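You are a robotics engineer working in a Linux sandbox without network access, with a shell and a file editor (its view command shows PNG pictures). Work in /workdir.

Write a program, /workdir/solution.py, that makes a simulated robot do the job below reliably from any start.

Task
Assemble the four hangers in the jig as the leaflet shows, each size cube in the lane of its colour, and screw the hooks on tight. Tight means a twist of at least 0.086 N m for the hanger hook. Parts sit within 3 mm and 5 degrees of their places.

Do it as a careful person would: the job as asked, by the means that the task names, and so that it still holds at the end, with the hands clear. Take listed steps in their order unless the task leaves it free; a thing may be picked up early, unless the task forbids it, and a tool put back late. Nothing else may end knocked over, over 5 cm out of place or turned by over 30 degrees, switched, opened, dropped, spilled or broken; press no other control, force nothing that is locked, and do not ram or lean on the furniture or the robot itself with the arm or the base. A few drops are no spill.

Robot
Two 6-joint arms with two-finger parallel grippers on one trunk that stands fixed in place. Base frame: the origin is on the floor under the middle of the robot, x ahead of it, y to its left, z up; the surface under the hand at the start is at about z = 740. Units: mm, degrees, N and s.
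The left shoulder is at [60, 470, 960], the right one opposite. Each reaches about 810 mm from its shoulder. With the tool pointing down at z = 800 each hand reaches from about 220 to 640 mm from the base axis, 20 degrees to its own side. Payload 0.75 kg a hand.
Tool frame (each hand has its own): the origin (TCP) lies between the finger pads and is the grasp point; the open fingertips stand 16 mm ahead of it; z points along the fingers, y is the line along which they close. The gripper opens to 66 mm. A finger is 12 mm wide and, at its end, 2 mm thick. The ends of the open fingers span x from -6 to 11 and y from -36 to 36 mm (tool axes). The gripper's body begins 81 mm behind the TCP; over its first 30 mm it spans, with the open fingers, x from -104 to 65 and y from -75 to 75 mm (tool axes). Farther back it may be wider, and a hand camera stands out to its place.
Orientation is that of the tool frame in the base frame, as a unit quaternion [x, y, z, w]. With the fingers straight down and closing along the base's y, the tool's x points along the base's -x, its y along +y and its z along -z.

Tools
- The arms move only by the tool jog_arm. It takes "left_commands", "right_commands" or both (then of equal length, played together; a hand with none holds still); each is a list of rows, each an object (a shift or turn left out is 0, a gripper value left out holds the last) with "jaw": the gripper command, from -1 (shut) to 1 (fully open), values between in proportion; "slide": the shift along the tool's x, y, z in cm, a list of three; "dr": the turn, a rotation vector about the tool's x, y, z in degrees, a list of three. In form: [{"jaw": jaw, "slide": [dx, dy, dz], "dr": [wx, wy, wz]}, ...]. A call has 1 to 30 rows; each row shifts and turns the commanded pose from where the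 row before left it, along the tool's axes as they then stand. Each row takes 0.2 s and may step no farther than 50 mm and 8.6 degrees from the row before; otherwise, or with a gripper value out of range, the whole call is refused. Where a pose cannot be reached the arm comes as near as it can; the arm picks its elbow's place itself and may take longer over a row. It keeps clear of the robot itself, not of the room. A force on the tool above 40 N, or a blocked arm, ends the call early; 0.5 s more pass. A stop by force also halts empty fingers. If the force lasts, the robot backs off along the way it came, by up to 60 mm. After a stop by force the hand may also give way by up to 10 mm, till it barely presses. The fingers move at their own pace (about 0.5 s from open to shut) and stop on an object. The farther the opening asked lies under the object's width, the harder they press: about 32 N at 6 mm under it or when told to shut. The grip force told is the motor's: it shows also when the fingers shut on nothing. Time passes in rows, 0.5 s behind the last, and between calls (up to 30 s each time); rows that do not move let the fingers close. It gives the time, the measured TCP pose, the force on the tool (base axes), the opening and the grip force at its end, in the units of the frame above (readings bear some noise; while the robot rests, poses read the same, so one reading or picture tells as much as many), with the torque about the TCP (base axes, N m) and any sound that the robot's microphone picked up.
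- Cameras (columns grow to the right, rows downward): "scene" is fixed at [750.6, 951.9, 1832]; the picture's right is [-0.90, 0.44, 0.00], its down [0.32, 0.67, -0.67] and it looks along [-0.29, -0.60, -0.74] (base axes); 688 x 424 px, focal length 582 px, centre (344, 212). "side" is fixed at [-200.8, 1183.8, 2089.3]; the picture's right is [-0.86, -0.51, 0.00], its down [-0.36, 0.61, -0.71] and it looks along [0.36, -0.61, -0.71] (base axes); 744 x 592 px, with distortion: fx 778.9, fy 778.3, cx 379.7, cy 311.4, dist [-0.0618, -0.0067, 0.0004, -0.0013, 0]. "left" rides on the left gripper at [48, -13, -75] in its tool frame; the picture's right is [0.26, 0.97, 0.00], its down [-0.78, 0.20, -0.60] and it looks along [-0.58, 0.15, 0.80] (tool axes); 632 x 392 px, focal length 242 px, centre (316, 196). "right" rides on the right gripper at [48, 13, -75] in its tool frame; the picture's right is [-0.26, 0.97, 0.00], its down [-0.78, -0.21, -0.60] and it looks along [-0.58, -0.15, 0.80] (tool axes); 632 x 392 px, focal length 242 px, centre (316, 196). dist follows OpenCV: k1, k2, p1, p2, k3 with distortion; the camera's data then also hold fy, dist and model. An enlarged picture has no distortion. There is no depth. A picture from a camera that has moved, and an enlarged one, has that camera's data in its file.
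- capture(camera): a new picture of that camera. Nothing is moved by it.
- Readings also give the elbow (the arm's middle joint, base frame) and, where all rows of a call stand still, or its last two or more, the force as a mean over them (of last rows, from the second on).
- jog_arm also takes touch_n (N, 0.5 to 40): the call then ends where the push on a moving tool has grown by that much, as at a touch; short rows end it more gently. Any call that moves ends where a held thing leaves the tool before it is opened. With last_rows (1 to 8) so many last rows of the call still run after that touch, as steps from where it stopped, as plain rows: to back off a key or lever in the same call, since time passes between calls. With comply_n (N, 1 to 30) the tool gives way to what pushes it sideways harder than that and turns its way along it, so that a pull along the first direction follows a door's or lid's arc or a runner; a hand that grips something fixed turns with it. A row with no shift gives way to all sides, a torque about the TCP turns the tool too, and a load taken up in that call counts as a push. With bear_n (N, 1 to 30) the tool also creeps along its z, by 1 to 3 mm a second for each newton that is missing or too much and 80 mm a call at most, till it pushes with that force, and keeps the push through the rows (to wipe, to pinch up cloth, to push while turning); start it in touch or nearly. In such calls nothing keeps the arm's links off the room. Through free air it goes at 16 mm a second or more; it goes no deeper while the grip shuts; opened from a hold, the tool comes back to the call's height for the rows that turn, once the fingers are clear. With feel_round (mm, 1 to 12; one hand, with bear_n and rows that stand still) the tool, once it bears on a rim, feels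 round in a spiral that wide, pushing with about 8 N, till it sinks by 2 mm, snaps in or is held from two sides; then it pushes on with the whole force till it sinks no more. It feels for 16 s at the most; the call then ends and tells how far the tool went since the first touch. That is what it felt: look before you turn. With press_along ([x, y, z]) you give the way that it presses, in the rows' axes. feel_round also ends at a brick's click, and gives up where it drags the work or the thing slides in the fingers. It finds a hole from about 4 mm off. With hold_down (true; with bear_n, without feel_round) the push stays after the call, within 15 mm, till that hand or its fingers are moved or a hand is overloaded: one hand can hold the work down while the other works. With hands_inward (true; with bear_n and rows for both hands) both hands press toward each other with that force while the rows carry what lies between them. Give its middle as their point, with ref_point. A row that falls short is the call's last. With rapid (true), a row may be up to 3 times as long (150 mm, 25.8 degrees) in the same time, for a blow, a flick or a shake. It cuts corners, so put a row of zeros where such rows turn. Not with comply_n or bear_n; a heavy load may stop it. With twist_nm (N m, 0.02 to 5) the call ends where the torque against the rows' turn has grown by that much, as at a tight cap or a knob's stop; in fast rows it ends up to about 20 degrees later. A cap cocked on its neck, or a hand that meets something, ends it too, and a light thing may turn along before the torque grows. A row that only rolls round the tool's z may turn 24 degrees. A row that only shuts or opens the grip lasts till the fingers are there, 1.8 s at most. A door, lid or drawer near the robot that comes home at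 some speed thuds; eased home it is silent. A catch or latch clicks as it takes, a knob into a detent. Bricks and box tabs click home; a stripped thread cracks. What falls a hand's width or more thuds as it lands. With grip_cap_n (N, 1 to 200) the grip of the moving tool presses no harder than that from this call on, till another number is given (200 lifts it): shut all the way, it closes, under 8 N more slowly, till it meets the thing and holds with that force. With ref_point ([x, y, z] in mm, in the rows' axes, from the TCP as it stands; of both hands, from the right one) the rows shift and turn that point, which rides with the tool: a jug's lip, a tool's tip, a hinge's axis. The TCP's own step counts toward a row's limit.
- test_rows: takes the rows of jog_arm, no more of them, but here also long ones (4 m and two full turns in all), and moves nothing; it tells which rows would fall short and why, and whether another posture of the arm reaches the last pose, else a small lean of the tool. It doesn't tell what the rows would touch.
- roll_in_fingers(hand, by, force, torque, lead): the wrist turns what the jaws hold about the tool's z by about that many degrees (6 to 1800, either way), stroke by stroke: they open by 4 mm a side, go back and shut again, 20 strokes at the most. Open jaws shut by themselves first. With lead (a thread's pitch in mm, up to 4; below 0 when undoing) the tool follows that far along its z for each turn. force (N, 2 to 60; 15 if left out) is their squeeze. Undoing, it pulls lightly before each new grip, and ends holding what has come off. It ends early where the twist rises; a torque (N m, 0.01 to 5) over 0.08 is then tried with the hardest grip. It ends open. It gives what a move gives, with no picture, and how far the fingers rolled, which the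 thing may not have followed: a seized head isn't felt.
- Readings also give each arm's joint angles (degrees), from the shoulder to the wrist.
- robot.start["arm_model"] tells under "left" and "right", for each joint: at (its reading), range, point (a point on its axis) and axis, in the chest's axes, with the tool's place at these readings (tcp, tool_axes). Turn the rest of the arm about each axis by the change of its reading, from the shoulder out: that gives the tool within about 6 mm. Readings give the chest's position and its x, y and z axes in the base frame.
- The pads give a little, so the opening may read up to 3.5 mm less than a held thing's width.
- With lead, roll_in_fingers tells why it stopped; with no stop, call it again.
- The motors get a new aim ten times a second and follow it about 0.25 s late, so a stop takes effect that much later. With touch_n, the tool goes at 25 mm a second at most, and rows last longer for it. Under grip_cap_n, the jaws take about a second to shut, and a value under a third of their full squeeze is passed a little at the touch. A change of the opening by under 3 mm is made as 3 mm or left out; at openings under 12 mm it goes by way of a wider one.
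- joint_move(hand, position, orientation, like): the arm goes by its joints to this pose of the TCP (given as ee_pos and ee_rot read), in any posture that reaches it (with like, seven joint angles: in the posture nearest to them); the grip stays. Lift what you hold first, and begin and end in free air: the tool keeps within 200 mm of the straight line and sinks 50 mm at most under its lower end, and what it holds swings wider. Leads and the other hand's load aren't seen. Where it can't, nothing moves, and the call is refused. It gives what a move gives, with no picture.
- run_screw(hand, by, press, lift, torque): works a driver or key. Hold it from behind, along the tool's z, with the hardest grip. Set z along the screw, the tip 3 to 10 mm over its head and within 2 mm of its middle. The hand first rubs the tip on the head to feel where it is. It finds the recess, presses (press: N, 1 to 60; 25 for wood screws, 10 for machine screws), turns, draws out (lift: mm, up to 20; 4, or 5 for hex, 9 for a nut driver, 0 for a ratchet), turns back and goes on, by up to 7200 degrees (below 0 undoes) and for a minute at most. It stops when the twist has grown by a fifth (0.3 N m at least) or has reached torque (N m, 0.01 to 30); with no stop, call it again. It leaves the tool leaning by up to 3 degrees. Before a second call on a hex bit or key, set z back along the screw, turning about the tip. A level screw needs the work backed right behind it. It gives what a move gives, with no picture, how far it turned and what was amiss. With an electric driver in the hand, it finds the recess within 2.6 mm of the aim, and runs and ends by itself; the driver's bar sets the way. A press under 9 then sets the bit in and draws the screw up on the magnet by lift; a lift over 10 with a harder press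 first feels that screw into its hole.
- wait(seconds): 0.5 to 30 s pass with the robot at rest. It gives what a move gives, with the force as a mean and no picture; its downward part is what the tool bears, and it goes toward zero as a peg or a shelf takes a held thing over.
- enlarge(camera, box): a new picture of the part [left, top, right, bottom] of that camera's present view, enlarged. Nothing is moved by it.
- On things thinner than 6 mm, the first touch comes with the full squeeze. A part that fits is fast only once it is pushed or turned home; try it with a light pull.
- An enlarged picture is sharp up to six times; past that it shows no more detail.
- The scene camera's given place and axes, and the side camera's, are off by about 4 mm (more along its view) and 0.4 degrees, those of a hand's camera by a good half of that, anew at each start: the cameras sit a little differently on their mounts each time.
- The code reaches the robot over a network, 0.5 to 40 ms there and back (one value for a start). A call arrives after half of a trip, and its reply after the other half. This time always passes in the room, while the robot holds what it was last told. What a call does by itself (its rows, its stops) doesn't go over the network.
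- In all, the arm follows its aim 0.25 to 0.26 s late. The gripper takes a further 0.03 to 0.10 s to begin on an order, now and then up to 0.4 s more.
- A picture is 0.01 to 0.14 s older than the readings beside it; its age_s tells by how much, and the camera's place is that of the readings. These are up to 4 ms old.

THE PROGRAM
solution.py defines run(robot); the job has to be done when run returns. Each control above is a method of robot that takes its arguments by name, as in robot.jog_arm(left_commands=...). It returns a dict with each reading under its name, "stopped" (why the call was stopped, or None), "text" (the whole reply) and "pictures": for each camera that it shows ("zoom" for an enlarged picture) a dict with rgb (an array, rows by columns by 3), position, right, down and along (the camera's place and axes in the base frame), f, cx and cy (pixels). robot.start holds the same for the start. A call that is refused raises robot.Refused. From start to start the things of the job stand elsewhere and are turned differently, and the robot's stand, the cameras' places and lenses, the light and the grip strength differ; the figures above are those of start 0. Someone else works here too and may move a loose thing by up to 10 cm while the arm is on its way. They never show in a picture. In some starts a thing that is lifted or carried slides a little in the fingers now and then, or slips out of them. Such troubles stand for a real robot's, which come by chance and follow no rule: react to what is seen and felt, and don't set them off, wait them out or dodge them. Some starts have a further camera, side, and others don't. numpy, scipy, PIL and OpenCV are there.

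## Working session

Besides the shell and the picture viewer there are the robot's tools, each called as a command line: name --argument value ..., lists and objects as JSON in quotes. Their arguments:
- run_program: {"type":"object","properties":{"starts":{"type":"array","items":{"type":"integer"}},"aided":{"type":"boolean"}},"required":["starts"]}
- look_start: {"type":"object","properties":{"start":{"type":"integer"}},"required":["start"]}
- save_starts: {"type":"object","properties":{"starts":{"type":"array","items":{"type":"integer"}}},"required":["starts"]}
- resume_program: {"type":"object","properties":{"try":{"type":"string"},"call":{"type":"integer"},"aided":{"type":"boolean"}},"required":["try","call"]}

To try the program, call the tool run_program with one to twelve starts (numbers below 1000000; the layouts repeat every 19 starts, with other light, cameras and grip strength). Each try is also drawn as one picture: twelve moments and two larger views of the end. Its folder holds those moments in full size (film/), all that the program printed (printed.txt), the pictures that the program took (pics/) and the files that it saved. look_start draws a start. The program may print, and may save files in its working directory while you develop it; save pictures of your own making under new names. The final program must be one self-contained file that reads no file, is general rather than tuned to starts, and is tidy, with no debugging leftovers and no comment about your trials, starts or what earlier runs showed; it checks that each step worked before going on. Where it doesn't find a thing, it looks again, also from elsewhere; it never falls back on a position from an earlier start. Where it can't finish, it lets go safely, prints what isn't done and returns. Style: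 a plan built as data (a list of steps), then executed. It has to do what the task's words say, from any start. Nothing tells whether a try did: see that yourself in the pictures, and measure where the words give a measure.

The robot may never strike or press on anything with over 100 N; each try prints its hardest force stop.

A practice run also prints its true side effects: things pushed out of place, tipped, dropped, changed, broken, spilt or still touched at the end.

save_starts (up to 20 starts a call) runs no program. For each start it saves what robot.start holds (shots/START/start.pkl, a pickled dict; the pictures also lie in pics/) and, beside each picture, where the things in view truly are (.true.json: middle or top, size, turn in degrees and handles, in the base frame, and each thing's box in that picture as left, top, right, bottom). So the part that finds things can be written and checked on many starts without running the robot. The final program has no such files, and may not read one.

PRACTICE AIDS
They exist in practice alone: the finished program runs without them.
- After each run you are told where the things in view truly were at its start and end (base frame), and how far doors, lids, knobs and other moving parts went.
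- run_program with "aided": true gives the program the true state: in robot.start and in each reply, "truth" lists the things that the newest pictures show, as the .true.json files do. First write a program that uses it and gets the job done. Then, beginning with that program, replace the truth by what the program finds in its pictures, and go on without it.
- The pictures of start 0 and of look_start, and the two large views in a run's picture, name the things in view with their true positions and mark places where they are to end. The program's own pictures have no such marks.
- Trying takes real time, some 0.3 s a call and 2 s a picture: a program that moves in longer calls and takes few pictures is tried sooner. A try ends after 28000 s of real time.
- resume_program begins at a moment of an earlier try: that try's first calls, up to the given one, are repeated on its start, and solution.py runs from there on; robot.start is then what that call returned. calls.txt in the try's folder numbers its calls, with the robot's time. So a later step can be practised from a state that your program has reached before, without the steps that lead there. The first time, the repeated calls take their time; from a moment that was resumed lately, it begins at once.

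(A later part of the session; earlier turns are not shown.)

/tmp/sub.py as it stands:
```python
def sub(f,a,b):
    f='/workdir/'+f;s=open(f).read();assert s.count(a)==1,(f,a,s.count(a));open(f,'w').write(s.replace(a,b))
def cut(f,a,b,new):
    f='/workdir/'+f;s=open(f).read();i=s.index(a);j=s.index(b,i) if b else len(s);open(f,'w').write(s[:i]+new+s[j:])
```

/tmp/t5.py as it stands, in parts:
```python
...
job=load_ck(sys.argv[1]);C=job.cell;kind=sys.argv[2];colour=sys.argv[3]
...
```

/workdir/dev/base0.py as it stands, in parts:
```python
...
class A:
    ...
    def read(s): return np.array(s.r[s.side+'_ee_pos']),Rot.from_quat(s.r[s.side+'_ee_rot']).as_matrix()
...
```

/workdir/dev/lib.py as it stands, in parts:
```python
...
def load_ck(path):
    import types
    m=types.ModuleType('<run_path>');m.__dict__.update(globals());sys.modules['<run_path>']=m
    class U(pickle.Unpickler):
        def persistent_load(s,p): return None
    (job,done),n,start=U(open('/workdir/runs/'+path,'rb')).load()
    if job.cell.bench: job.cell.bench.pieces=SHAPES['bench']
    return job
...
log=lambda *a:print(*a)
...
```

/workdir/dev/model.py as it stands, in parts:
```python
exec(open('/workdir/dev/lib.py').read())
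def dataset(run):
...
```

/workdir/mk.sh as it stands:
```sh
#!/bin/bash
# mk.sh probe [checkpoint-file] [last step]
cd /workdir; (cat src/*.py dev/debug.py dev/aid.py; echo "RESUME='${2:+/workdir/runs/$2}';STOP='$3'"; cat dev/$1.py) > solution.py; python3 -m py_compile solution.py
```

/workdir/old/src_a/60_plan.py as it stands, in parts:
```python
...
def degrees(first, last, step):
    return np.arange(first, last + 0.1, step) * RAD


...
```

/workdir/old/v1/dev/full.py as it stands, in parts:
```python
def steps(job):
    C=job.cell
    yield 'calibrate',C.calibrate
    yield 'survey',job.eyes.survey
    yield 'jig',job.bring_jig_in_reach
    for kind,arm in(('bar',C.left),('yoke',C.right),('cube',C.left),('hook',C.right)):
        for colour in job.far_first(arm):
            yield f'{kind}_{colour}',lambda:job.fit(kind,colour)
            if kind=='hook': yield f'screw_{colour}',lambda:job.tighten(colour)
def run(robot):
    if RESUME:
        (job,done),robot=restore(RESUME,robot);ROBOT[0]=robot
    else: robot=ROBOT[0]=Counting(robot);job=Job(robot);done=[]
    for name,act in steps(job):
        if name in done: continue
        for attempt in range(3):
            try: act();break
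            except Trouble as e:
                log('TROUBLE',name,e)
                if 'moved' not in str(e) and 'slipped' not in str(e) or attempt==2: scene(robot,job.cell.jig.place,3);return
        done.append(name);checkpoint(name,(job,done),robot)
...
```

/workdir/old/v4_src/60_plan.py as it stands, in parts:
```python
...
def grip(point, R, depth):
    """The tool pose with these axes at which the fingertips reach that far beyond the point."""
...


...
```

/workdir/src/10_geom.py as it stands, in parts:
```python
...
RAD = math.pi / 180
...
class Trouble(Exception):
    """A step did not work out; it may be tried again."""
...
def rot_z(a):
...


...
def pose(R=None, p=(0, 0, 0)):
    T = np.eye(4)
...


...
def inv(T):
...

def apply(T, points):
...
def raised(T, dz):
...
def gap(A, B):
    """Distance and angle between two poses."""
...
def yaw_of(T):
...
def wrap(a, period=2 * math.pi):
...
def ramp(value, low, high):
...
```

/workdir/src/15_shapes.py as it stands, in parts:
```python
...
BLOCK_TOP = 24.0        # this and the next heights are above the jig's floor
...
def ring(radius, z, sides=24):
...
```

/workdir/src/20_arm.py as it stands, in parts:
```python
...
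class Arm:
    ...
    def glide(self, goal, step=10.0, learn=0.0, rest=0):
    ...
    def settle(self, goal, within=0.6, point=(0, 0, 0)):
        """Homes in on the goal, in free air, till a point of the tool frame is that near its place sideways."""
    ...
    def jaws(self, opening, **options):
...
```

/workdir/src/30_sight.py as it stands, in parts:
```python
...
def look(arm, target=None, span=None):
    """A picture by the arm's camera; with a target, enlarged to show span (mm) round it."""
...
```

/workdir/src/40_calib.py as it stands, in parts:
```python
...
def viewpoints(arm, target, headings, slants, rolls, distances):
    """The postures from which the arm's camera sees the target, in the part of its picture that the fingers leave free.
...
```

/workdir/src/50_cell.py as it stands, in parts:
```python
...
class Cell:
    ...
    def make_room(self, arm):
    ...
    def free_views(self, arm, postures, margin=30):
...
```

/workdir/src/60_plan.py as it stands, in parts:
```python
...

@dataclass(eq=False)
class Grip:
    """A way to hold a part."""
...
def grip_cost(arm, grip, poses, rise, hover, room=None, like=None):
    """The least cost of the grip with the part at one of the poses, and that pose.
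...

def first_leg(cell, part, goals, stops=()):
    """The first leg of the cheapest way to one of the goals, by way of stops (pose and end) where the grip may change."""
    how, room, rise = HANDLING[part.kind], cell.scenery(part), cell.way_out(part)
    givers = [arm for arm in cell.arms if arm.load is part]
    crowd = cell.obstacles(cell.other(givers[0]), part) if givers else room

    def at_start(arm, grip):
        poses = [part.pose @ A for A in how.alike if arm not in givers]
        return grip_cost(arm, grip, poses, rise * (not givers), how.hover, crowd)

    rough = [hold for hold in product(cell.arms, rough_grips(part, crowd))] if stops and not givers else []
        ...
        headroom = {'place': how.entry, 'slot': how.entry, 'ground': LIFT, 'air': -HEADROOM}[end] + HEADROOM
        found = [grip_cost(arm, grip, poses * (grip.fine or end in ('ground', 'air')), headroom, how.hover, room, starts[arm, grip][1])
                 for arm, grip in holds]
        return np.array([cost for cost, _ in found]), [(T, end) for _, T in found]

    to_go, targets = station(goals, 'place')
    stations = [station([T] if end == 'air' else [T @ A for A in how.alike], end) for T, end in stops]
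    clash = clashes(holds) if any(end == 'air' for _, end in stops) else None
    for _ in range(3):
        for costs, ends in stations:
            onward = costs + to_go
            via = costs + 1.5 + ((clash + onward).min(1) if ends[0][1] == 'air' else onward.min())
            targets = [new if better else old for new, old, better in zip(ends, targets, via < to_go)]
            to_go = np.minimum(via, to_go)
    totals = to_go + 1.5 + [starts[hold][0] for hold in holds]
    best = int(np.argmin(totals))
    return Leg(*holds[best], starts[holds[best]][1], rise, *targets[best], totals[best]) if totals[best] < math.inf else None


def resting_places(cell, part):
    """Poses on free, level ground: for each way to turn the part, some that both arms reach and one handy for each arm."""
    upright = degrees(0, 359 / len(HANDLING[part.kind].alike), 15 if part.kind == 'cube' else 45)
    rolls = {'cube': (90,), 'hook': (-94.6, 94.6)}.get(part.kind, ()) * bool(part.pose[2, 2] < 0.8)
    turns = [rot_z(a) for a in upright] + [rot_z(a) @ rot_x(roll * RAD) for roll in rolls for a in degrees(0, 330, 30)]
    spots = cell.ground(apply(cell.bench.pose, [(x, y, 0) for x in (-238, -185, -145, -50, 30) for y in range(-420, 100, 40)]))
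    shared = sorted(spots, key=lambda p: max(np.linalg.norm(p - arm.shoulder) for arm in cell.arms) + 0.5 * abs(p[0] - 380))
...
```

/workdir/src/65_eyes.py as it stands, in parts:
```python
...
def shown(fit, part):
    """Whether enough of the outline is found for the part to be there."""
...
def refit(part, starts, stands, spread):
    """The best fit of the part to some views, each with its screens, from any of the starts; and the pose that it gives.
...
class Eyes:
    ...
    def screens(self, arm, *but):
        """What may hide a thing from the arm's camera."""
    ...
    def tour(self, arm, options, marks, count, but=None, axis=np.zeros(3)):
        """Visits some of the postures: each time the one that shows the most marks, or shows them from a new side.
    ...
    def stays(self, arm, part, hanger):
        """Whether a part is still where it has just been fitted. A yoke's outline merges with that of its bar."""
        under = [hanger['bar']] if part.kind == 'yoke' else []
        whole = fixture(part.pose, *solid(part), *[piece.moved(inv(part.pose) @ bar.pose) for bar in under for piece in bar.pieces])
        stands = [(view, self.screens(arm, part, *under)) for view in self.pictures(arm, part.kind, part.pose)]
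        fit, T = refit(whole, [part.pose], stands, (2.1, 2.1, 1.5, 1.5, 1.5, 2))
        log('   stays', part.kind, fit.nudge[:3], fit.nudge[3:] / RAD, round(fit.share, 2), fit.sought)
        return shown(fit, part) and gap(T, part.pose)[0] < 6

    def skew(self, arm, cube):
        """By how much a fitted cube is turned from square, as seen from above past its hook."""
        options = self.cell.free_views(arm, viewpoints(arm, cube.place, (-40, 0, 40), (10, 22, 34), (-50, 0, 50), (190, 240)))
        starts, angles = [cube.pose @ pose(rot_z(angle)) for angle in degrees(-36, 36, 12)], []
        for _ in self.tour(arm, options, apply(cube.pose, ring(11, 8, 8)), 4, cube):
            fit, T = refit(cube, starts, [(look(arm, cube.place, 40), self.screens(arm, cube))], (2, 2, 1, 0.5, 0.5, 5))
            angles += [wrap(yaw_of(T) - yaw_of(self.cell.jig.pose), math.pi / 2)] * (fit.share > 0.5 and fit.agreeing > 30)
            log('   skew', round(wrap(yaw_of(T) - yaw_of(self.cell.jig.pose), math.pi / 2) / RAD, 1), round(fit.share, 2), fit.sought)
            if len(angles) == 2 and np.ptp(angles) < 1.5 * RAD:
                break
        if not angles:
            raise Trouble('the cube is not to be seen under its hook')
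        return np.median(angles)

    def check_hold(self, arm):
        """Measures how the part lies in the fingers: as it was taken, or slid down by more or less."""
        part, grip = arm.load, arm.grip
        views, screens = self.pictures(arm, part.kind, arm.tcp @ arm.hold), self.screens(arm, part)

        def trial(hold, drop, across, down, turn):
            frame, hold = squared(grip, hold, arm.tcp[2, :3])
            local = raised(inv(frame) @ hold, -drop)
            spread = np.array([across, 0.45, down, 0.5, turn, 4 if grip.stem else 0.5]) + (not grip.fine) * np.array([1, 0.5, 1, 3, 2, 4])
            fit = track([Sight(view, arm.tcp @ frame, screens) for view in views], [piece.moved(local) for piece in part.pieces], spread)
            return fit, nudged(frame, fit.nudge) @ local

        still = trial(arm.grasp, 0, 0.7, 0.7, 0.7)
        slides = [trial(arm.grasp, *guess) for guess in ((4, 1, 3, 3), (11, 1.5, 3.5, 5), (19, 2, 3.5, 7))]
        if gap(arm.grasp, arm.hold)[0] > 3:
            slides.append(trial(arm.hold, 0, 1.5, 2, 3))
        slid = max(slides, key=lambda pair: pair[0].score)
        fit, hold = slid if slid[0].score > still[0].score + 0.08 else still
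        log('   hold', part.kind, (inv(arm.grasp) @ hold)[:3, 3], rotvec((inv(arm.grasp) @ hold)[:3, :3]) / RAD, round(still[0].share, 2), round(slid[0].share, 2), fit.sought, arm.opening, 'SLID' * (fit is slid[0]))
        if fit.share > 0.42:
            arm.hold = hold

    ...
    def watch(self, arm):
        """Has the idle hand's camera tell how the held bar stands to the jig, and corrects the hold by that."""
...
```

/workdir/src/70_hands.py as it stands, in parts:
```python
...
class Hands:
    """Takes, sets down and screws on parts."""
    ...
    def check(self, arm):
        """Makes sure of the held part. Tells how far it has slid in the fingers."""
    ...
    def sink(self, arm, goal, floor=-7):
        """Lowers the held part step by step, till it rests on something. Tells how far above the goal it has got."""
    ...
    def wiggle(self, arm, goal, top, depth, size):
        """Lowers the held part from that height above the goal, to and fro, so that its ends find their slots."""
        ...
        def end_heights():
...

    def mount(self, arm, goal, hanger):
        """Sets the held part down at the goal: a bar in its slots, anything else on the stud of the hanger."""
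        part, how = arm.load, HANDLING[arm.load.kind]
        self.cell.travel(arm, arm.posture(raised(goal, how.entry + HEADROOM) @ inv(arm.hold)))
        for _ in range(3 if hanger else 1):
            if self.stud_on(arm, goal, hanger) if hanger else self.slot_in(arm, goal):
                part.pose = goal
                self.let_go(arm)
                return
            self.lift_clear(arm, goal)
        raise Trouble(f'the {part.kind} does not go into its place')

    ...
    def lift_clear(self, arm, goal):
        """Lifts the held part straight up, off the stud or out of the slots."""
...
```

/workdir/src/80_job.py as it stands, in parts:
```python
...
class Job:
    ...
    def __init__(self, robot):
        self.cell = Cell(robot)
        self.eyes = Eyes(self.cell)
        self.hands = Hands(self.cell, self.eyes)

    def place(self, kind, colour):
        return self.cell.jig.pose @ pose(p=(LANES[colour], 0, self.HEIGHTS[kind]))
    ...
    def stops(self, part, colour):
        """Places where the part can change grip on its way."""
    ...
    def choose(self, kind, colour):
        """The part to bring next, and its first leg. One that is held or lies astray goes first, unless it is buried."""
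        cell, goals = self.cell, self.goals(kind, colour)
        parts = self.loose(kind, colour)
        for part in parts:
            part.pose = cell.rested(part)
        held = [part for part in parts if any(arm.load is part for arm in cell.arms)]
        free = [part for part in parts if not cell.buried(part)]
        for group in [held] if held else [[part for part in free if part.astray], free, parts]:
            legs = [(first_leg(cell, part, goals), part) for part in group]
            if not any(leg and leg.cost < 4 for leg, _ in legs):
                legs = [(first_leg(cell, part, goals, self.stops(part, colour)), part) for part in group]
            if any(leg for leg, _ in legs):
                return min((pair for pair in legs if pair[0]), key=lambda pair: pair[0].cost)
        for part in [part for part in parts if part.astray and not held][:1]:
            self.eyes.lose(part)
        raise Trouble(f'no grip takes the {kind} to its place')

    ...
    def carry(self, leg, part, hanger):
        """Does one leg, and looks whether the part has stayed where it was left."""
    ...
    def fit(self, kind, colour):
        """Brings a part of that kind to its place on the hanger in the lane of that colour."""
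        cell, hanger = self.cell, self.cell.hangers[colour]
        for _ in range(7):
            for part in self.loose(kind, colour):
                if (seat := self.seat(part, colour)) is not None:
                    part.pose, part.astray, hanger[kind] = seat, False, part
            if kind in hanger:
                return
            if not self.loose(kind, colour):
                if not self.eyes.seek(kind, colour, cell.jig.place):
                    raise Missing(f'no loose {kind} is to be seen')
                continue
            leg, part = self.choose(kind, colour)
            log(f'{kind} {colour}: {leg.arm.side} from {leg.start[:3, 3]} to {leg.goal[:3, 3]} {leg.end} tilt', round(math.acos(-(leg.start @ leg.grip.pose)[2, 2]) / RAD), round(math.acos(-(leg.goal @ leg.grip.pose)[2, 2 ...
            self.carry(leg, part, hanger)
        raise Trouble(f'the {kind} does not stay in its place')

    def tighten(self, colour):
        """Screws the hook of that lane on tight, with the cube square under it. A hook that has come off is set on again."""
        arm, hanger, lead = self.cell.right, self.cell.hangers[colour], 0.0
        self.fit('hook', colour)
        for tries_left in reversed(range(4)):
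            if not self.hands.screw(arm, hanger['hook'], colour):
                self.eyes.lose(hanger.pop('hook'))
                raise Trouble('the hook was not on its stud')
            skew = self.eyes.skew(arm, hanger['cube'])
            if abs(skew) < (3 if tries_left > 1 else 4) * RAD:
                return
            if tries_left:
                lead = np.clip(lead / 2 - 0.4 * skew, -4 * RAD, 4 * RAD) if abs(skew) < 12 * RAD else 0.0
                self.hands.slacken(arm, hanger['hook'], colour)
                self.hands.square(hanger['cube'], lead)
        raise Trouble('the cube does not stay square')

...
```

View /tmp/s.png

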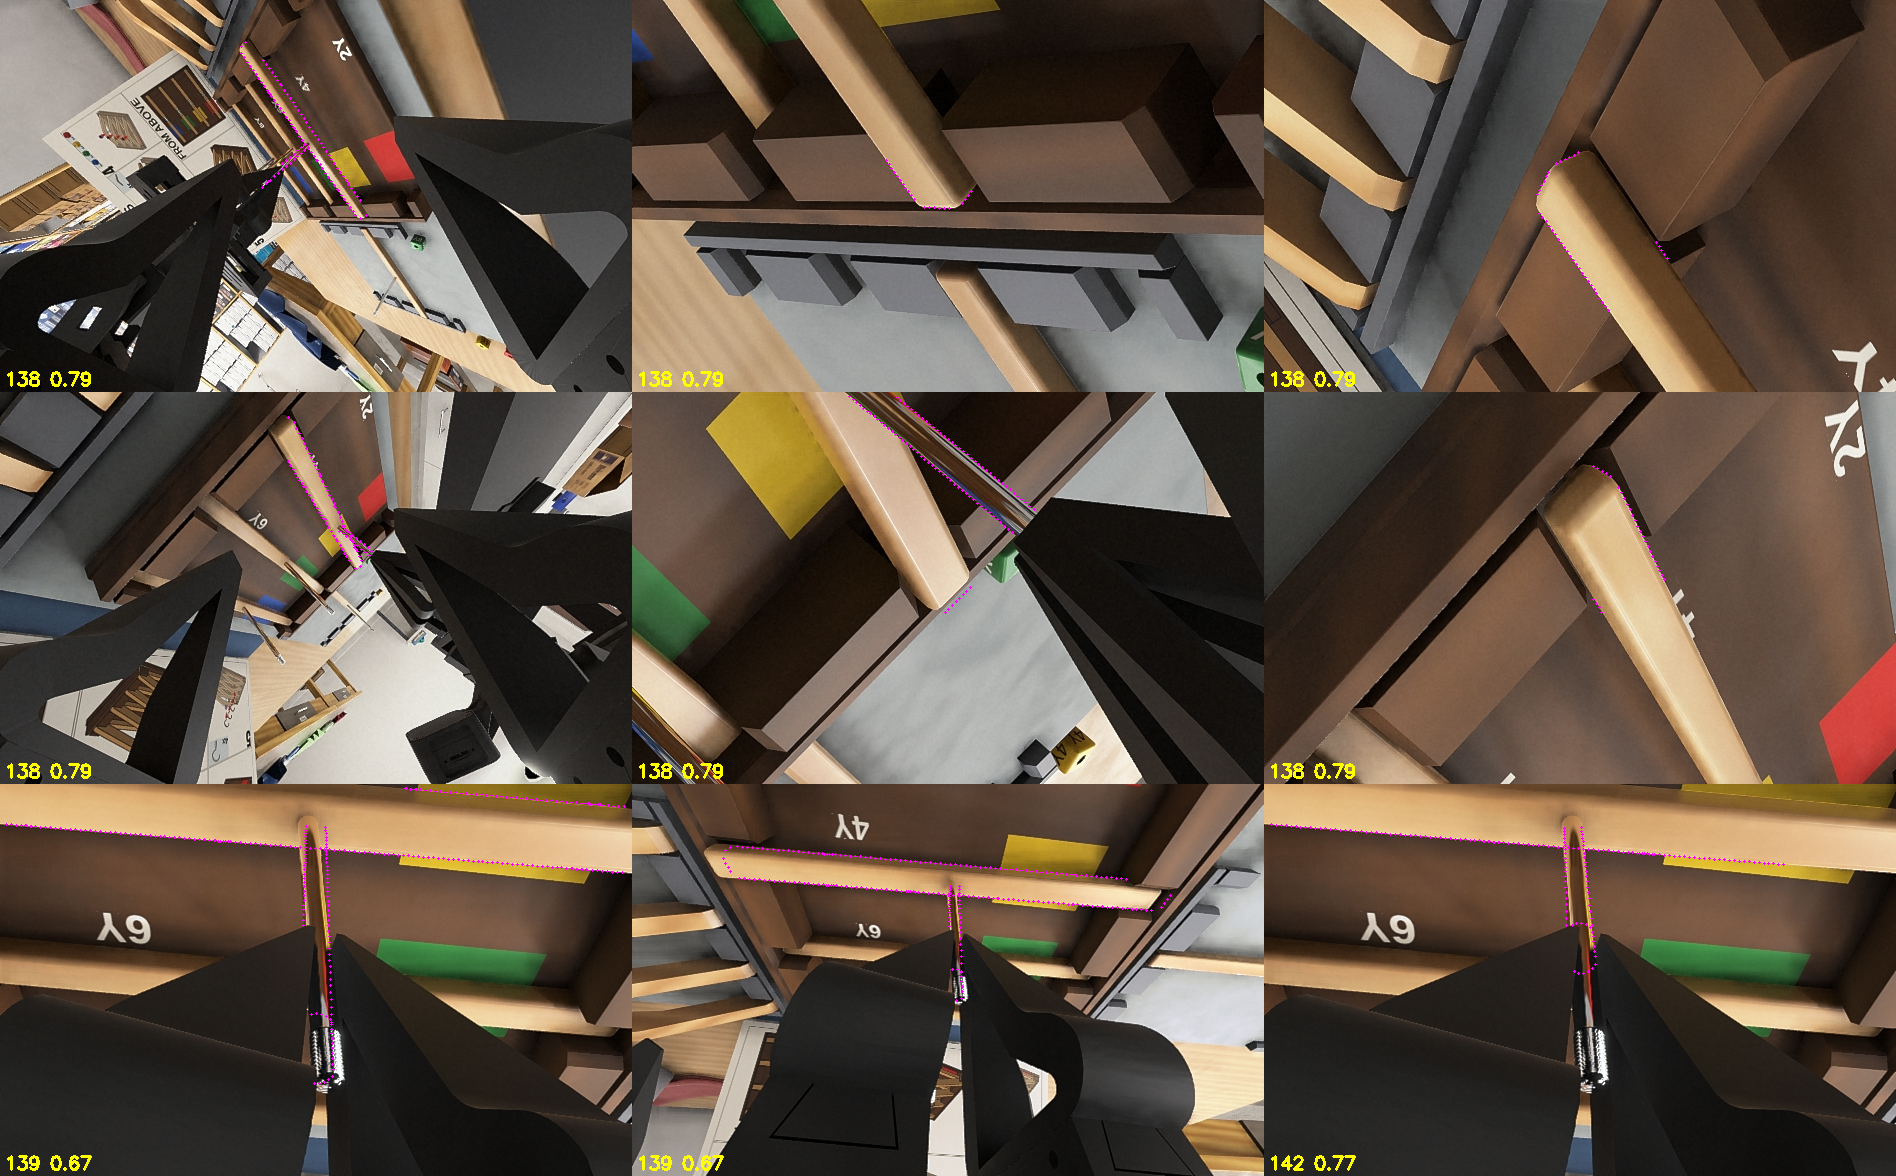

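```bash
cd /workdir; grep -c "no clear way" runs/04[5-9]*/log.txt runs/05*/log.txt | grep -v ":0"; cat dev/full.py; cat sum.sh; cat dev/debug.py | head -80
```

```text
# dev: whole pipeline with checkpoints; INJECT = {kind: share of the carry at which the jaws open}
STATE={}
import builtins
def print(*a,**k):
    if k or not str(a[0]).startswith('trouble'): builtins.print(*a,**k)
def short(step):
    w=step.what.split()
    return {'find':'calibrate' if w[2]=='jig' else 'survey','bring':'jig'}.get(w[0]) or ('screw' if w[0]=='screw' else w[2])+'_'+step.lane
def upgrade(job):
    C=job.cell
    if not hasattr(C,'jig_yaw'): C.jig_yaw=yaw_of(C.jig.pose)
    if not hasattr(job.hands,'turns'): job.hands.turns=dict.fromkeys(COLOURS,0.)
    for A in C.arms:
        if not hasattr(A,'range'): A.range=A.limits-A.SPARE
        if not hasattr(A,'gains'): A.gains=1.0
        if not hasattr(A,'grip'): A.grip=A.source=None
def trouble_hook(job,e,count):
    import traceback
    robot=ROBOT[0]
    if not isinstance(e,Trouble): log('ERROR',traceback.format_exc())
    scene(robot,min(job.cell.arms,key=lambda A:A.tcp[2,3]).tcp[:3,3]-30*UP,3)
    checkpoint(f"{STATE['name']}_t{count}",(job,STATE['done']),robot)
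def injector(job,plan):
    import random
    C=job.cell;travel=Cell.travel;rnd=random.Random(int(ROBOT[0].n)+len(plan))
    def bad(self,arm,goal):
        key=STATE['name']
        if arm.load and key in plan:
            share=plan.pop(key);path=self.route(arm,goal);arm.wish=arm.q.copy();arm.drift[:]=0
            rows=arm.rows(path[:max(1,int(len(path)*share))]);rows[-1]=dict(rows[-1],jaw=arm.grip.opening/33-1)
            try: arm.play(rows+[{}]*2)
            except Trouble as e: pass
            arm.slipped=True;log('DROPPED',arm.load.kind,(arm.tcp@arm.hold)[:3,3]);raise Trouble('injected drop')
        travel(self,arm,goal)
    Cell.travel=bad
def run(robot):
    if RESUME:
        (job,done),robot=restore(RESUME,robot);ROBOT[0]=robot;upgrade(job)
    else: robot=ROBOT[0]=Counting(robot);job=Job(robot);done=[]
    stop,*drops=STOP.split(',');STATE['done']=done
    if drops==['random']:
        import random
        r=random.Random(int(robot.start['pictures']['left']['rgb'].sum()))
        plan={f'{k}_{r.choice(COLOURS)}':r.uniform(.2,1) for k in HANDLING};log('plan',plan);injector(job,plan);drops=[]
    if drops: injector(job,{d.split('=')[0]:float(d.split('=')[1]) for d in drops})
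    failed=set();first=RESUME and '_t' in RESUME.split('/')[-1]
    for stage in(preparation,assembly):
        for step in stage(job):
            name=STATE['name']=short(step)
            if name in done or step.lane in failed: continue
            if stop and name.startswith(stop): return
            if first: first=False;attempt(job,job.recover,False)
            if execute(job,[step]):
                print('FAILED',name);log('FAILED',name);failed.add(step.lane)
                if not step.lane or drops: return
                continue
            done.append(name);checkpoint(name,(job,done),robot)
    attempt(job,job.park,False)
    verdict(job);scene(robot,job.cell.jig.place+60*UP,4)
    import resource
    print('END t',robot.t,'failed',failed,'MB',resource.getrusage(0).ru_maxrss//1024)
#!/bin/bash
# sum.sh RUN-PREFIX : troubles, skews and verdicts of a batch
for d in runs/$1_start*; do echo "== ${d#runs/}"; grep -E "TROUBLE|FAILED|NOT |SHORT|STUCK|DROPPED|ERROR|AGAIN|CROSSWISE" $d/log.txt | sed -E 's/^ *[0-9]+ +([0-9]+) f[0-9]+ +/\1 /; s/ +/ /g' | cut -c1-110 | awk '{k=$0; sub(/^[0-9]+ /,"",k); if(k!=p) printf "%s; ", $0; p=k} END{print ""}' | cut -c1-${2:-900}; grep SKEW $d/log.txt | awk '{printf "%s %s/%s ", substr($5,1,1),$6,$8} END{print ""}'; done

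# ---- dev only
import pickle,sys,types,os,time
def _register():
    m=types.ModuleType('<run_path>');m.__dict__.update(globals());sys.modules['<run_path>']=m
class Counting:
    def __init__(s,robot,n=0): s._r=robot;s.n=n;s.start=robot.start;s.Refused=robot.Refused;s.t=0;s.last=None
    def __getattr__(s,k):
        f=getattr(s._r,k)
        def g(**kw):
            s.n+=1;r=f(**kw);s.t=r.get('t',s.t);s.last=r;return r
        return g
class _P(pickle.Pickler):
    def persistent_id(s,o): return 'robot' if isinstance(o,Counting) else None
def checkpoint(name,obj,robot):
    _register()
    with open(f'ck_{name}.pkl','wb') as f: _P(f).dump((obj,robot.n,robot.start))
    with open('log.txt','a') as f: print(f'[{name} call {robot.n} t {robot.t:.0f} cpu {time.process_time():.0f}]',file=f)
def restore(path,robot):
    _register();R=Counting(robot)
    class U(pickle.Unpickler):
        def persistent_load(s,p): return R
    obj,R.n,R.start=U(open(path,'rb')).load();return obj,R
np.set_printoptions(precision=2,suppress=True,linewidth=200)
```

```bash
cd /workdir; cat > /tmp/e.py <<'E'
exec(open('/tmp/sub.py').read())
cut('src/70_hands.py','''        for _ in range(3):
            self.check(arm)
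            arm.glide(raised(arm.tcp, BLOCK_TOP + 12''','''    def mount(''','''        for _ in range(3):
            self.check(arm)
            arm.glide(raised(arm.tcp, BLOCK_TOP + 12 - end_heights().min()), rest=2)
            self.eyes.watch(arm)
            arm.settle(raised(jig.pose @ place, BLOCK_TOP + 6) @ inv(arm.hold), 0.8, arm.hold[:3, 3])
            self.wiggle(arm, jig.pose @ place, BLOCK_TOP + 5, 16, 1)
            self.eyes.watch(arm)
            near, far = end_heights()
            log('   half', near, far)
            if max(near, far) < BLOCK_TOP - 4.2 and abs(near - far) < 4 and -7 < self.sink(arm, jig.pose @ place) < 2.6:
                return True
            log('   STUCK')
            place = place @ pose(p=(0, np.clip(0.4 * (near - far), -1.2, 1.2), 0))        # away from the end that caught
            self.lift_clear(arm, jig.pose @ place)
        return False

''')
sub('src/60_plan.py','''def first_leg(cell, part, goals, stops=()):
    """The first leg of the cheapest way to one of the goals, by way of stops (pose and end) where the grip may change."""
''','''def first_leg(cell, part, goals, failed, stops=()):
    """The first leg of the cheapest way to one of the goals, by way of stops (pose and end) where the grip may change.

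    Grips like those of the failed legs cost extra."""
''')
sub('src/60_plan.py','''        return grip_cost(arm, grip, poses, rise * (not givers), how.hover, crowd)
''','''        cost, T = grip_cost(arm, grip, poses, rise * (not givers), how.hover, crowd)
        gaps = [gap(T @ grip.pose, leg.start @ leg.grip.pose) for leg in failed if leg.arm is arm and cost < math.inf]
        return cost + sum(0.7 * ramp(angle, 40 * RAD, 0) for distance, angle in gaps if distance < 25), T
''')
sub('src/80_job.py','''first_leg(cell, part, goals), part)''','''first_leg(cell, part, goals, self.failed), part)''')
sub('src/80_job.py','''first_leg(cell, part, goals, self.stops(part, colour))''','''first_leg(cell, part, goals, self.failed, self.stops(part, colour))''')
sub('src/80_job.py','''        self.hands = Hands(self.cell, self.eyes)
''','''        self.hands = Hands(self.cell, self.eyes)
        self.failed = []        # legs that ended in trouble
''')
sub('src/80_job.py','''            self.carry(leg, part, hanger)
''','''            self.failed.append(leg)
            self.carry(leg, part, hanger)
            self.failed.remove(leg)
''')
sub('src/60_plan.py','''@dataclass
class Leg:''','''@dataclass(eq=False)
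class Leg:''')
sub('dev/full.py','''    for A in C.arms:
''','''    if not hasattr(job,'failed'): job.failed=[]
    for A in C.arms:
''')
sub('dev/lib.py','''    if job.cell.bench: job.cell''','''    if not hasattr(job,'failed'): job.failed=[]
    if job.cell.bench: job.cell''')
E
python3 /tmp/e.py; sed -i 's/job.goals(kind,colour),job.stops/job.goals(kind,colour),[],job.stops/' /tmp/t5.py; grep -n "def ramp" -A4 src/10_geom.py; awk '$2>=1115 && $2<=1150' runs/054_start403/log.txt | cut -c1-170 | grep -v tour | head -20;  awk '$2>=990 && $2<=1025' runs/054_start406/log.txt | cut -c1-170 | grep -v tour | head -20; awk '$2>=785 && $2<=830' runs/054_start405/log.txt | cut -c1-170 | grep -v " at " | head -30; awk '$2>=425 && $2<=475' runs/054_start407/log.txt | cut -c1-170 | grep -v tour | head -30
```

```text
117:def ramp(value, low, high):
118-    return np.clip((value - low) / (high - low), 0, 1)
119-
120-
121-def spins(count):
 1576 1115 f608      tighten 16 0.25 6.6
 1578 1116 f608      tighten 22 0.26 6.6
 1579 1117 f608      tighten 29 0.33 6.8
 1579 1117 f608    turns 6.19 twist 0.33
 1584 1121 f615    skew 0.6 0.79 68
 1587 1123 f622    skew 1.0 0.72 61
 1587 1124 f622 SKEW yellow 0.8 true 1
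 1587 1124 f622 hook red: right from [ 364.97 -356.91  752.01] to [367.27 -15.58 852.2 ] place tilt 5 5 cost 1.51 
 1592 1128 f624    measure hook [ 0.09 -0.22 -0.22] [ 0.09  0.06 -2.31] 0.68 472 FLIP
 1595 1129 f624 TROUBLE the hook lies another way round
 1599 1133 f626    jig seen [ 0.   -0.09 -0.46] [-0.04 -0.07 -0.02] 0.86 72
 1602 1135 f628    jig seen [-0.19  0.45 -0.1 ] [ 0.02 -0.02 -0.1 ] 0.77 103
 1602 1135 f628    jig [472.17 -14.52 766.2 ] 0.42476459874827754
 1602 1135 f628 hook red: right from [ 365.06 -357.14  752.  ] to [367.17 -15.29 852.2 ] place tilt 5 5 cost 1.51 
 1608 1139 f630    measure hook [ 0.07  0.08 -0.69] [ 0.05  0.02 -0.04] 0.69 474 
 1611 1142 f632    measure hook [ 0.22 -0.15  0.13] [-0.01  0.    0.07] 0.73 522 
 1616 1148 f636    hold hook [-0.13 -0.26  0.21] [-0.32 -0.3   0.68] 0.75 0.75 584 12.2 
 1433  992 f507    skew 1.0 0.67 69
 1436  994 f514    skew 1.3 0.62 41
 1439  996 f521    skew 4.0 0.72 62
 1442  998 f528    skew 0.7 0.72 60
 1442  999 f528 SKEW yellow 1.0 true 1
 1442  999 f528 hook red: right from [ 307.61 -412.56  752.  ] to [316.11 -72.11 852.2 ] place tilt 15 15 cost 1.56 
 1448 1003 f530    measure hook [ 0.33 -0.1  -1.35] [-0.11  0.02 -2.02] 0.69 492 FLIP
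 1450 1004 f530 TROUBLE the hook lies another way round
 1455 1008 f532    jig seen [-0.46  0.43 -0.03] [0.   0.11 0.02] 0.81 78
 1458 1010 f534    jig seen [-0.34 -0.03 -0.65] [ 0.04  0.03 -0.06] 0.86 57
 1458 1010 f534    jig [420.71 -72.35 766.2 ] -0.2571080591205681
 1458 1010 f534 hook red: right from [ 307.94 -412.66  752.02] to [315.71 -71.88 852.2 ] place tilt 15 15 cost 1.56 
 1463 1014 f536    measure hook [ 0.01  0.12 -0.89] [-0.04 -0.04  0.01] 0.69 495 
 1467 1017 f538    measure hook [-0.12 -0.36 -0.26] [ 0.15  0.09 -0.88] 0.79 611 
 1471 1022 f542    hold hook [-0.19 -0.28 -0.14] [ 0.16 -0.1   0.51] 0.78 0.79 661 12.0 
 1116  796 f387    stroke 12 False 42 0.11 3.8 [-1.3 -1.5  1.1]
 1118  797 f387      tighten 49 0.15 4.0
 1119  798 f387      tighten 55 0.28 4.5
 1119  798 f387    turns 6.18 twist 0.28
 1122  800 f387 TROUBLE the cube is not to be seen under its hook
 1128  803 f387    tour 43 0.46 [ 429.95  210.27 1042.01]
 1133  805 f389    jig seen [-0.47 -1.06 -1.13] [ 0.01  0.02 -0.42] 0.81 90
 1133  805 f389    tour 43 0.3 [ 360.97   51.53 1042.01]
 1136  807 f391    jig seen [ 0.45 -0.84 -0.19] [ 0.05 -0.07 -0.19] 0.75 82
 1136  807 f391    jig [491.42  23.41 766.2 ] -9.952365891033068
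 1149  810 f391    fork 0.58 42 45 54
 1149  812 f410    hook seen [-0.02  0.48 -0.26] 11 0.72 582
 1158  818 f410    stroke 0 False 71 0.09 5.8 [0.8 1.5 0.3]
 1159  819 f410      tighten 77 0.15 7.2
 1160  820 f410      tighten 83 0.29 8.5
 1160  820 f410    turns 6.29 twist 0.29
 1163  822 f410    tour 2 0.75 [ 460.69    1.46 1043.17]
 1165  824 f417    skew 0.2 0.73 62
 1165  824 f417    tour 2 0.62 [ 575.29 -127.51 1043.17]
 1175  827 f424    skew -1.2 0.65 63
 1175  828 f424 SKEW blue -0.5 true -2
 1175  828 f424 hook green: right from [ 402.59 -244.88  752.01] to [525.89  17.36 852.2 ] place tilt 40 40 cost 1.98 
  573  427 f256    hold yoke [-0.74  0.04  0.19] [-0.07  0.49  0.27] 0.69 0.69 267 12.8 
  577  431 f256    peck [0. 0.] [-0.11 -0.33] [-1.34  0.02 -7.28] [-0.4 -1.4  0.4]
  585  435 f256    wiggle 0 1 [1.48 0.29 6.79]
  586  436 f256    down -2.2 [ 1.59 -0.1   0.66] [-0.5  0.3  2.3]
  590  441 f257    stays yoke [-0.44  6.14 -2.93] [0.11 0.19 0.36] 0.6 657
  590  441 f257    NOT THERE
  610  454 f262    still there yoke 0.87 132
  610  454 f263    still there yoke 0.81 136
  610  454 f267      guess 2.42 [452.29 -11.87 778.79] [-0.11  0.06  0.99]
  610  454 f268    stray yoke [446.99 -16.02 777.81] 0.66 697
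  610  454 f268      guess 2.42 [451.55 -20.   779.66] [-0.1   0.    0.99]
  610  454 f269    stray yoke [446.97 -16.14 777.84] 0.65 694
  610  454 f269      guess 2.32 [451.82 -17.56 776.56] [-0.1  -0.03  0.99]
  610  454 f270    stray yoke [447.   -16.19 777.81] 0.65 701
  610  454 f270      guess 2.29 [452.35 -28.18 779.24] [-0.14 -0.04  0.99]
  610  454 f271    stray yoke [446.96 -16.33 777.84] 0.65 695
  610  454 f271      guess 2.28 [454.17   2.58 776.63] [-0.17  0.11  0.98]
  610  454 f272    stray yoke [451.67  -1.47 775.15] 0.44 674
  624  461 f274    examine yoke [447.11 -16.45 777.53] [-0.01  0.    1.  ] 0.73 531
  624  461 f274 yoke yellow: right from [ 442.14 -317.96  752.27] to [377.56 -16.79 778.2 ] place tilt 0 0 cost 1.5 
  630  465 f275    measure yoke [-1.3  -0.42  0.59] [-0.1  -0.06 -0.23] 0.77 442 
  632  468 f276    measure yoke [ 0.1  -0.06 -0.25] [-0.02 -0.03 -0.04] 0.77 446 
  637  474 f280    hold yoke [-0.51 -0.76 -0.12] [-0.94  0.27 -0.1 ] 0.81 0.81 320 13.0 
```

```bash
cd /workdir; cat src/40_calib.py | sed -n 1,30p; grep -h -B1 " skew " runs/054*/log.txt runs/049*/log.txt | grep tour | awk '{print $5}' | sort -n | uniq -c | head -20
```

```text
# ---------------------------------------------------------------- calibration

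ERROR_SPREAD = np.r_[np.full(6, 3 * RAD), 2, 2, 10, np.full(3, 2.5), np.full(3, 0.25 * RAD)]


@dataclass
class Sighting:
    """Where the jig stood before a hand's camera at some joint readings."""
    arm: Arm
    q: np.ndarray
    jig: np.ndarray
    whitening: np.ndarray

    def misfit(self, errors, jig):
        miss = inv(self.arm.tool(self.q, errors) @ nudged(self.arm.mount, errors[9:]) @ self.jig) @ jig
        return self.whitening @ np.r_[miss[:3, 3], rotvec(miss[:3, :3])]


def sighting(arm, view, jig, fit):
    floor = np.diag(np.r_[np.full(3, 0.3), np.full(3, 0.04 * RAD)] ** 2)
    whitening = np.linalg.cholesky(np.linalg.inv(np.linalg.inv(fit.weight) + floor)).T
    return Sighting(arm, arm.q.copy(), inv(view.pose) @ jig, whitening)


def adjust(sightings, jig):
    """Fits the arms' errors and the jig's place to the sightings. Gives the jig's pose and each sighting's misfit."""
    arms = list(dict.fromkeys(s.arm for s in sightings))

      4 2
     37 4
      2 5
      4 8
     10 9
      4 10
      6 11
      6 12
     12 13
      6 14
      6 15
      3 16
      4 17
     10 19
     31 20
      8 21
      4 22
     13 23
      2 24
      2 25
```

```bash
cd /workdir; grep -n "def viewpoints" -A16 src/*.py; cat > /tmp/e.py <<'E'
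exec(open('/tmp/sub.py').read())
sub('src/60_plan.py','''        return cost + sum(0.7 * ramp(angle, 40 * RAD, 0) for distance, angle in gaps if distance < 25), T
''','''        return cost + max(sum(ramp(angle, 40 * RAD, 0) for distance, angle in gaps if distance < 25) - 1, 0), T
''')
sub('src/60_plan.py','''    Grips like those of the failed legs cost extra."""''','''    Grips like those that have failed more than once cost extra."""''')
sub('src/65_eyes.py','''        return shown(fit, part) and gap(T, part.pose)[0] < 6
''','''        return shown(fit, part) and all(abs(T[:3, 3] - part.place) < (9, 9, 5.5))
''')
cut('src/65_eyes.py','''    def skew(self, arm, cube):''','''    def check_hold''','''    def skew(self, cube):
        """By how much a fitted cube is turned from square, as seen from above past its hook."""
        cell, starts, angles = self.cell, [cube.pose @ pose(rot_z(angle)) for angle in degrees(-36, 36, 12)], []
        for arm in reversed(cell.arms):
            cell.make_room(arm)
            arm.jaws(66)
            options = cell.free_views(arm, viewpoints(arm, cube.place, range(-40, 41, 20), (10, 22, 34), (-50, 0, 50), (190, 240)))
            for _ in self.tour(arm, options, apply(cube.pose, ring(11, 8, 8)), 4, cube):
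                fit, T = refit(cube, starts, [(look(arm, cube.place, 40), self.screens(arm, cube))], (2, 2, 1, 0.5, 0.5, 5))
                angles += [wrap(yaw_of(T) - yaw_of(cell.jig.pose), math.pi / 2)] * (fit.share > 0.5 and fit.agreeing > 30)
                log('   skew', round(wrap(yaw_of(T) - yaw_of(self.cell.jig.pose), math.pi / 2) / RAD, 1), round(fit.share, 2), fit.sought)
                if len(angles) == 2 and np.ptp(angles) < 1.5 * RAD:
                    break
            if len(angles) > 1:
                return np.median(angles)
        raise Trouble('the cube is not to be seen under its hook')

''')
sub('src/80_job.py',"self.eyes.skew(arm, hanger['cube'])","self.eyes.skew(hanger['cube'])")
E
python3 /tmp/e.py; grep -n "skew" dev/*.py | cut -c1-220
```

```text
src/40_calib.py:46:def viewpoints(arm, target, headings, slants, rolls, distances):
src/40_calib.py-47-    """The postures from which the arm's camera sees the target, in the part of its picture that the fingers leave free.
src/40_calib.py-48-
src/40_calib.py-49-    Angles are in degrees: headings count from the shoulder's bearing, slants from straight down."""
src/40_calib.py-50-    for heading, slant, roll, distance in product(headings, slants, rolls, distances):
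src/40_calib.py-51-        R = rot_z(arm.bearing(target) + heading * RAD) @ rot_y(math.pi - slant * RAD) @ rot_z((roll + 90) * RAD)
src/40_calib.py-52-        q = arm.joints(pose(R @ rot_x(-14 * RAD), target - distance * R[:, 2]) @ inv(arm.lens))
src/40_calib.py-53-        if q is not None:
src/40_calib.py-54-            yield q
dev/aid.py:40:def true_skew(colour):
dev/aid.py:43:_skew=Eyes.skew
dev/aid.py:44:def _skew2(s,arm,cube):
dev/aid.py:45:    a=_skew(s,arm,cube);log('SKEW',cube.colour,round(a/RAD,1),'true',true_skew(cube.colour));return a
dev/aid.py:46:Eyes.skew=_skew2
dev/probe13.py:5:    def sk(w): log('TRUE',w,true_skew(colour))
```

```bash
cd /workdir; sed -i 's/def _skew2(s,arm,cube)/def _skew2(s,cube)/; s/a=_skew(s,arm,cube)/a=_skew(s,cube)/' dev/aid.py; cat dev/aid.py | cut -c1-200; ./mk.sh full "" ",random"; python3 -c "import ast;ast.parse(open('solution.py').read())"; rm -rf runs/0[0-3]*; df -h . | tail -1
```

```text
ROBOT=[None];NFIT=[0]
def log(*a):
    head=f'{ROBOT[0].t:5.0f} {ROBOT[0].n:4d} f{NFIT[0]}'
    with open('log.txt','a') as f: print(head,*a,file=f)
    if any(w in str(a[0]) for w in('ERROR',)): print(head,*a,flush=True)
def scene(robot,P,k=6,cam='scene'):
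    c=robot.start['pictures'].get(cam)
    if c is None: return
    X=np.array(P)-c['position'];u=c['cx']+c['f']*(X@c['right'])/(X@c['along']);w=c['cy']+c['f']*(X@c['down'])/(X@c['along'])
    H,W=c['rgb'].shape[:2]
    try: robot.enlarge(camera=cam,box=[u-W/2/k,w-H/2/k,u+W/2/k,w+H/2/k])
    except Exception as e: pass
_track=track
def track(sights,pieces,spread,tries=48):
    f=_track(sights,pieces,spread,tries);NFIT[0]+=1
    def png(v):
        if not hasattr(v,'file'): v.file=f'v{NFIT[0]}_{id(v)%100000}.png';cv2.imwrite('fit_'+v.file,v.rgb.astype(np.uint8),[cv2.IMWRITE_PNG_COMPRESSION,1])
        return v.file
    P=lambda ps:[(p.corners,p.radius,p.paint) for p in ps]
    rec=dict(n=NFIT[0],who=sys._getframe(1).f_code.co_name,pieces=P(pieces),spread=spread,nudge=f.nudge,share=f.share,call=ROBOT[0].n,
        sights=[dict(file=png(s.view),f=s.view.f,c=s.view.centre+.5,cam=s.view.pose,fingers=(s.view.fingers.pose,P(s.view.fingers.pieces)),pose=s.pose.copy(),label=type(s)!=Sight,
                     screens=[(t.kind,t.pose.copy(),None if t.pieces is SHAPES.get(t.kind) else P(t.pieces)) for t in s.screens]) for s in sights])
    with open('fits.pkl','ab') as o: pickle.dump(rec,o)
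    return f
_play=Arm.play
def _logged(s,rows,**o):
    t=ROBOT[0].t
    try: _play(s,rows,**o)
    finally:
        with open('moves.txt','a') as f: print(f'{ROBOT[0].n:4d} {s.side[0]} {sys._getframe(2).f_code.co_name[:7]:7s} n{len(rows):2d} dt{ROBOT[0].t-t:4.1f} q',(s.q/RAD).round(1),'miss',((s.q-s.wish)/R
Arm.play=_logged
_lookd=look
def look(arm,target=None,span=None):
    v=_lookd(arm,target,span)
    if sys._getframe(1).f_code.co_name=='scout':
        with open('scouts.pkl','ab') as o: pickle.dump(dict(call=ROBOT[0].n,rgb=v.rgb.astype(np.uint8),f=v.f,c=v.centre+.5,pose=v.pose,tcp=arm.tcp,opening=arm.opening),o)
    return v
def truths(): return ROBOT[0].capture(camera='scene').get('truth') or []
def true_skew(colour):
    J=truths();c=[t for t in J if t['name'].startswith(colour)];j=[t for t in J if 'jig' in t['name']]
    return round((c[0]['yaw']-j[0]['yaw']+45)%90-45) if c and j else None
_skew=Eyes.skew
def _skew2(s,cube):
    a=_skew(s,cube);log('SKEW',cube.colour,round(a/RAD,1),'true',true_skew(cube.colour));return a
Eyes.skew=_skew2
def verdict(job):
    J=truths();j=[t for t in J if 'jig' in t['name']]
    if not j: return
    B=job.cell.jig.pose;T=flat_pose(j[0]['centre'],yaw_of(B)+wrap((j[0]['yaw']+90)*RAD-yaw_of(B),math.pi));out=[]
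    for colour,x in LANES.items():
        row=[]
        for kind,z in (('bar',813),('yoke',807),('cube',844),('hook',889)):
            c=[(apply(inv(T),t['centre'])[:2]-(x,0),t) for t in J if kind in t['name'] and (kind!='cube' or colour in t['name'])]
            d,t=min(c,key=lambda p:np.linalg.norm(p[0])) if c else (np.array([99,99]),None)
            if np.linalg.norm(d)>20: row.append(kind+' NONE');continue
            yaw=(t['yaw']-j[0]['yaw']+45)%90-45
            row.append(f"{kind[0]} {np.linalg.norm(d):.0f},{t['centre'][2]-z:.0f}"+(f",y{yaw:.0f}" if kind=='cube' else '')+(f",t{t['tilt']}" if t['tilt'] else ''))
        out.append(colour[0].upper()+': '+' '.join(row))
    log('VERDICT',' | '.join(out))
/dev/vda        252G   16G   66G  20% /
```

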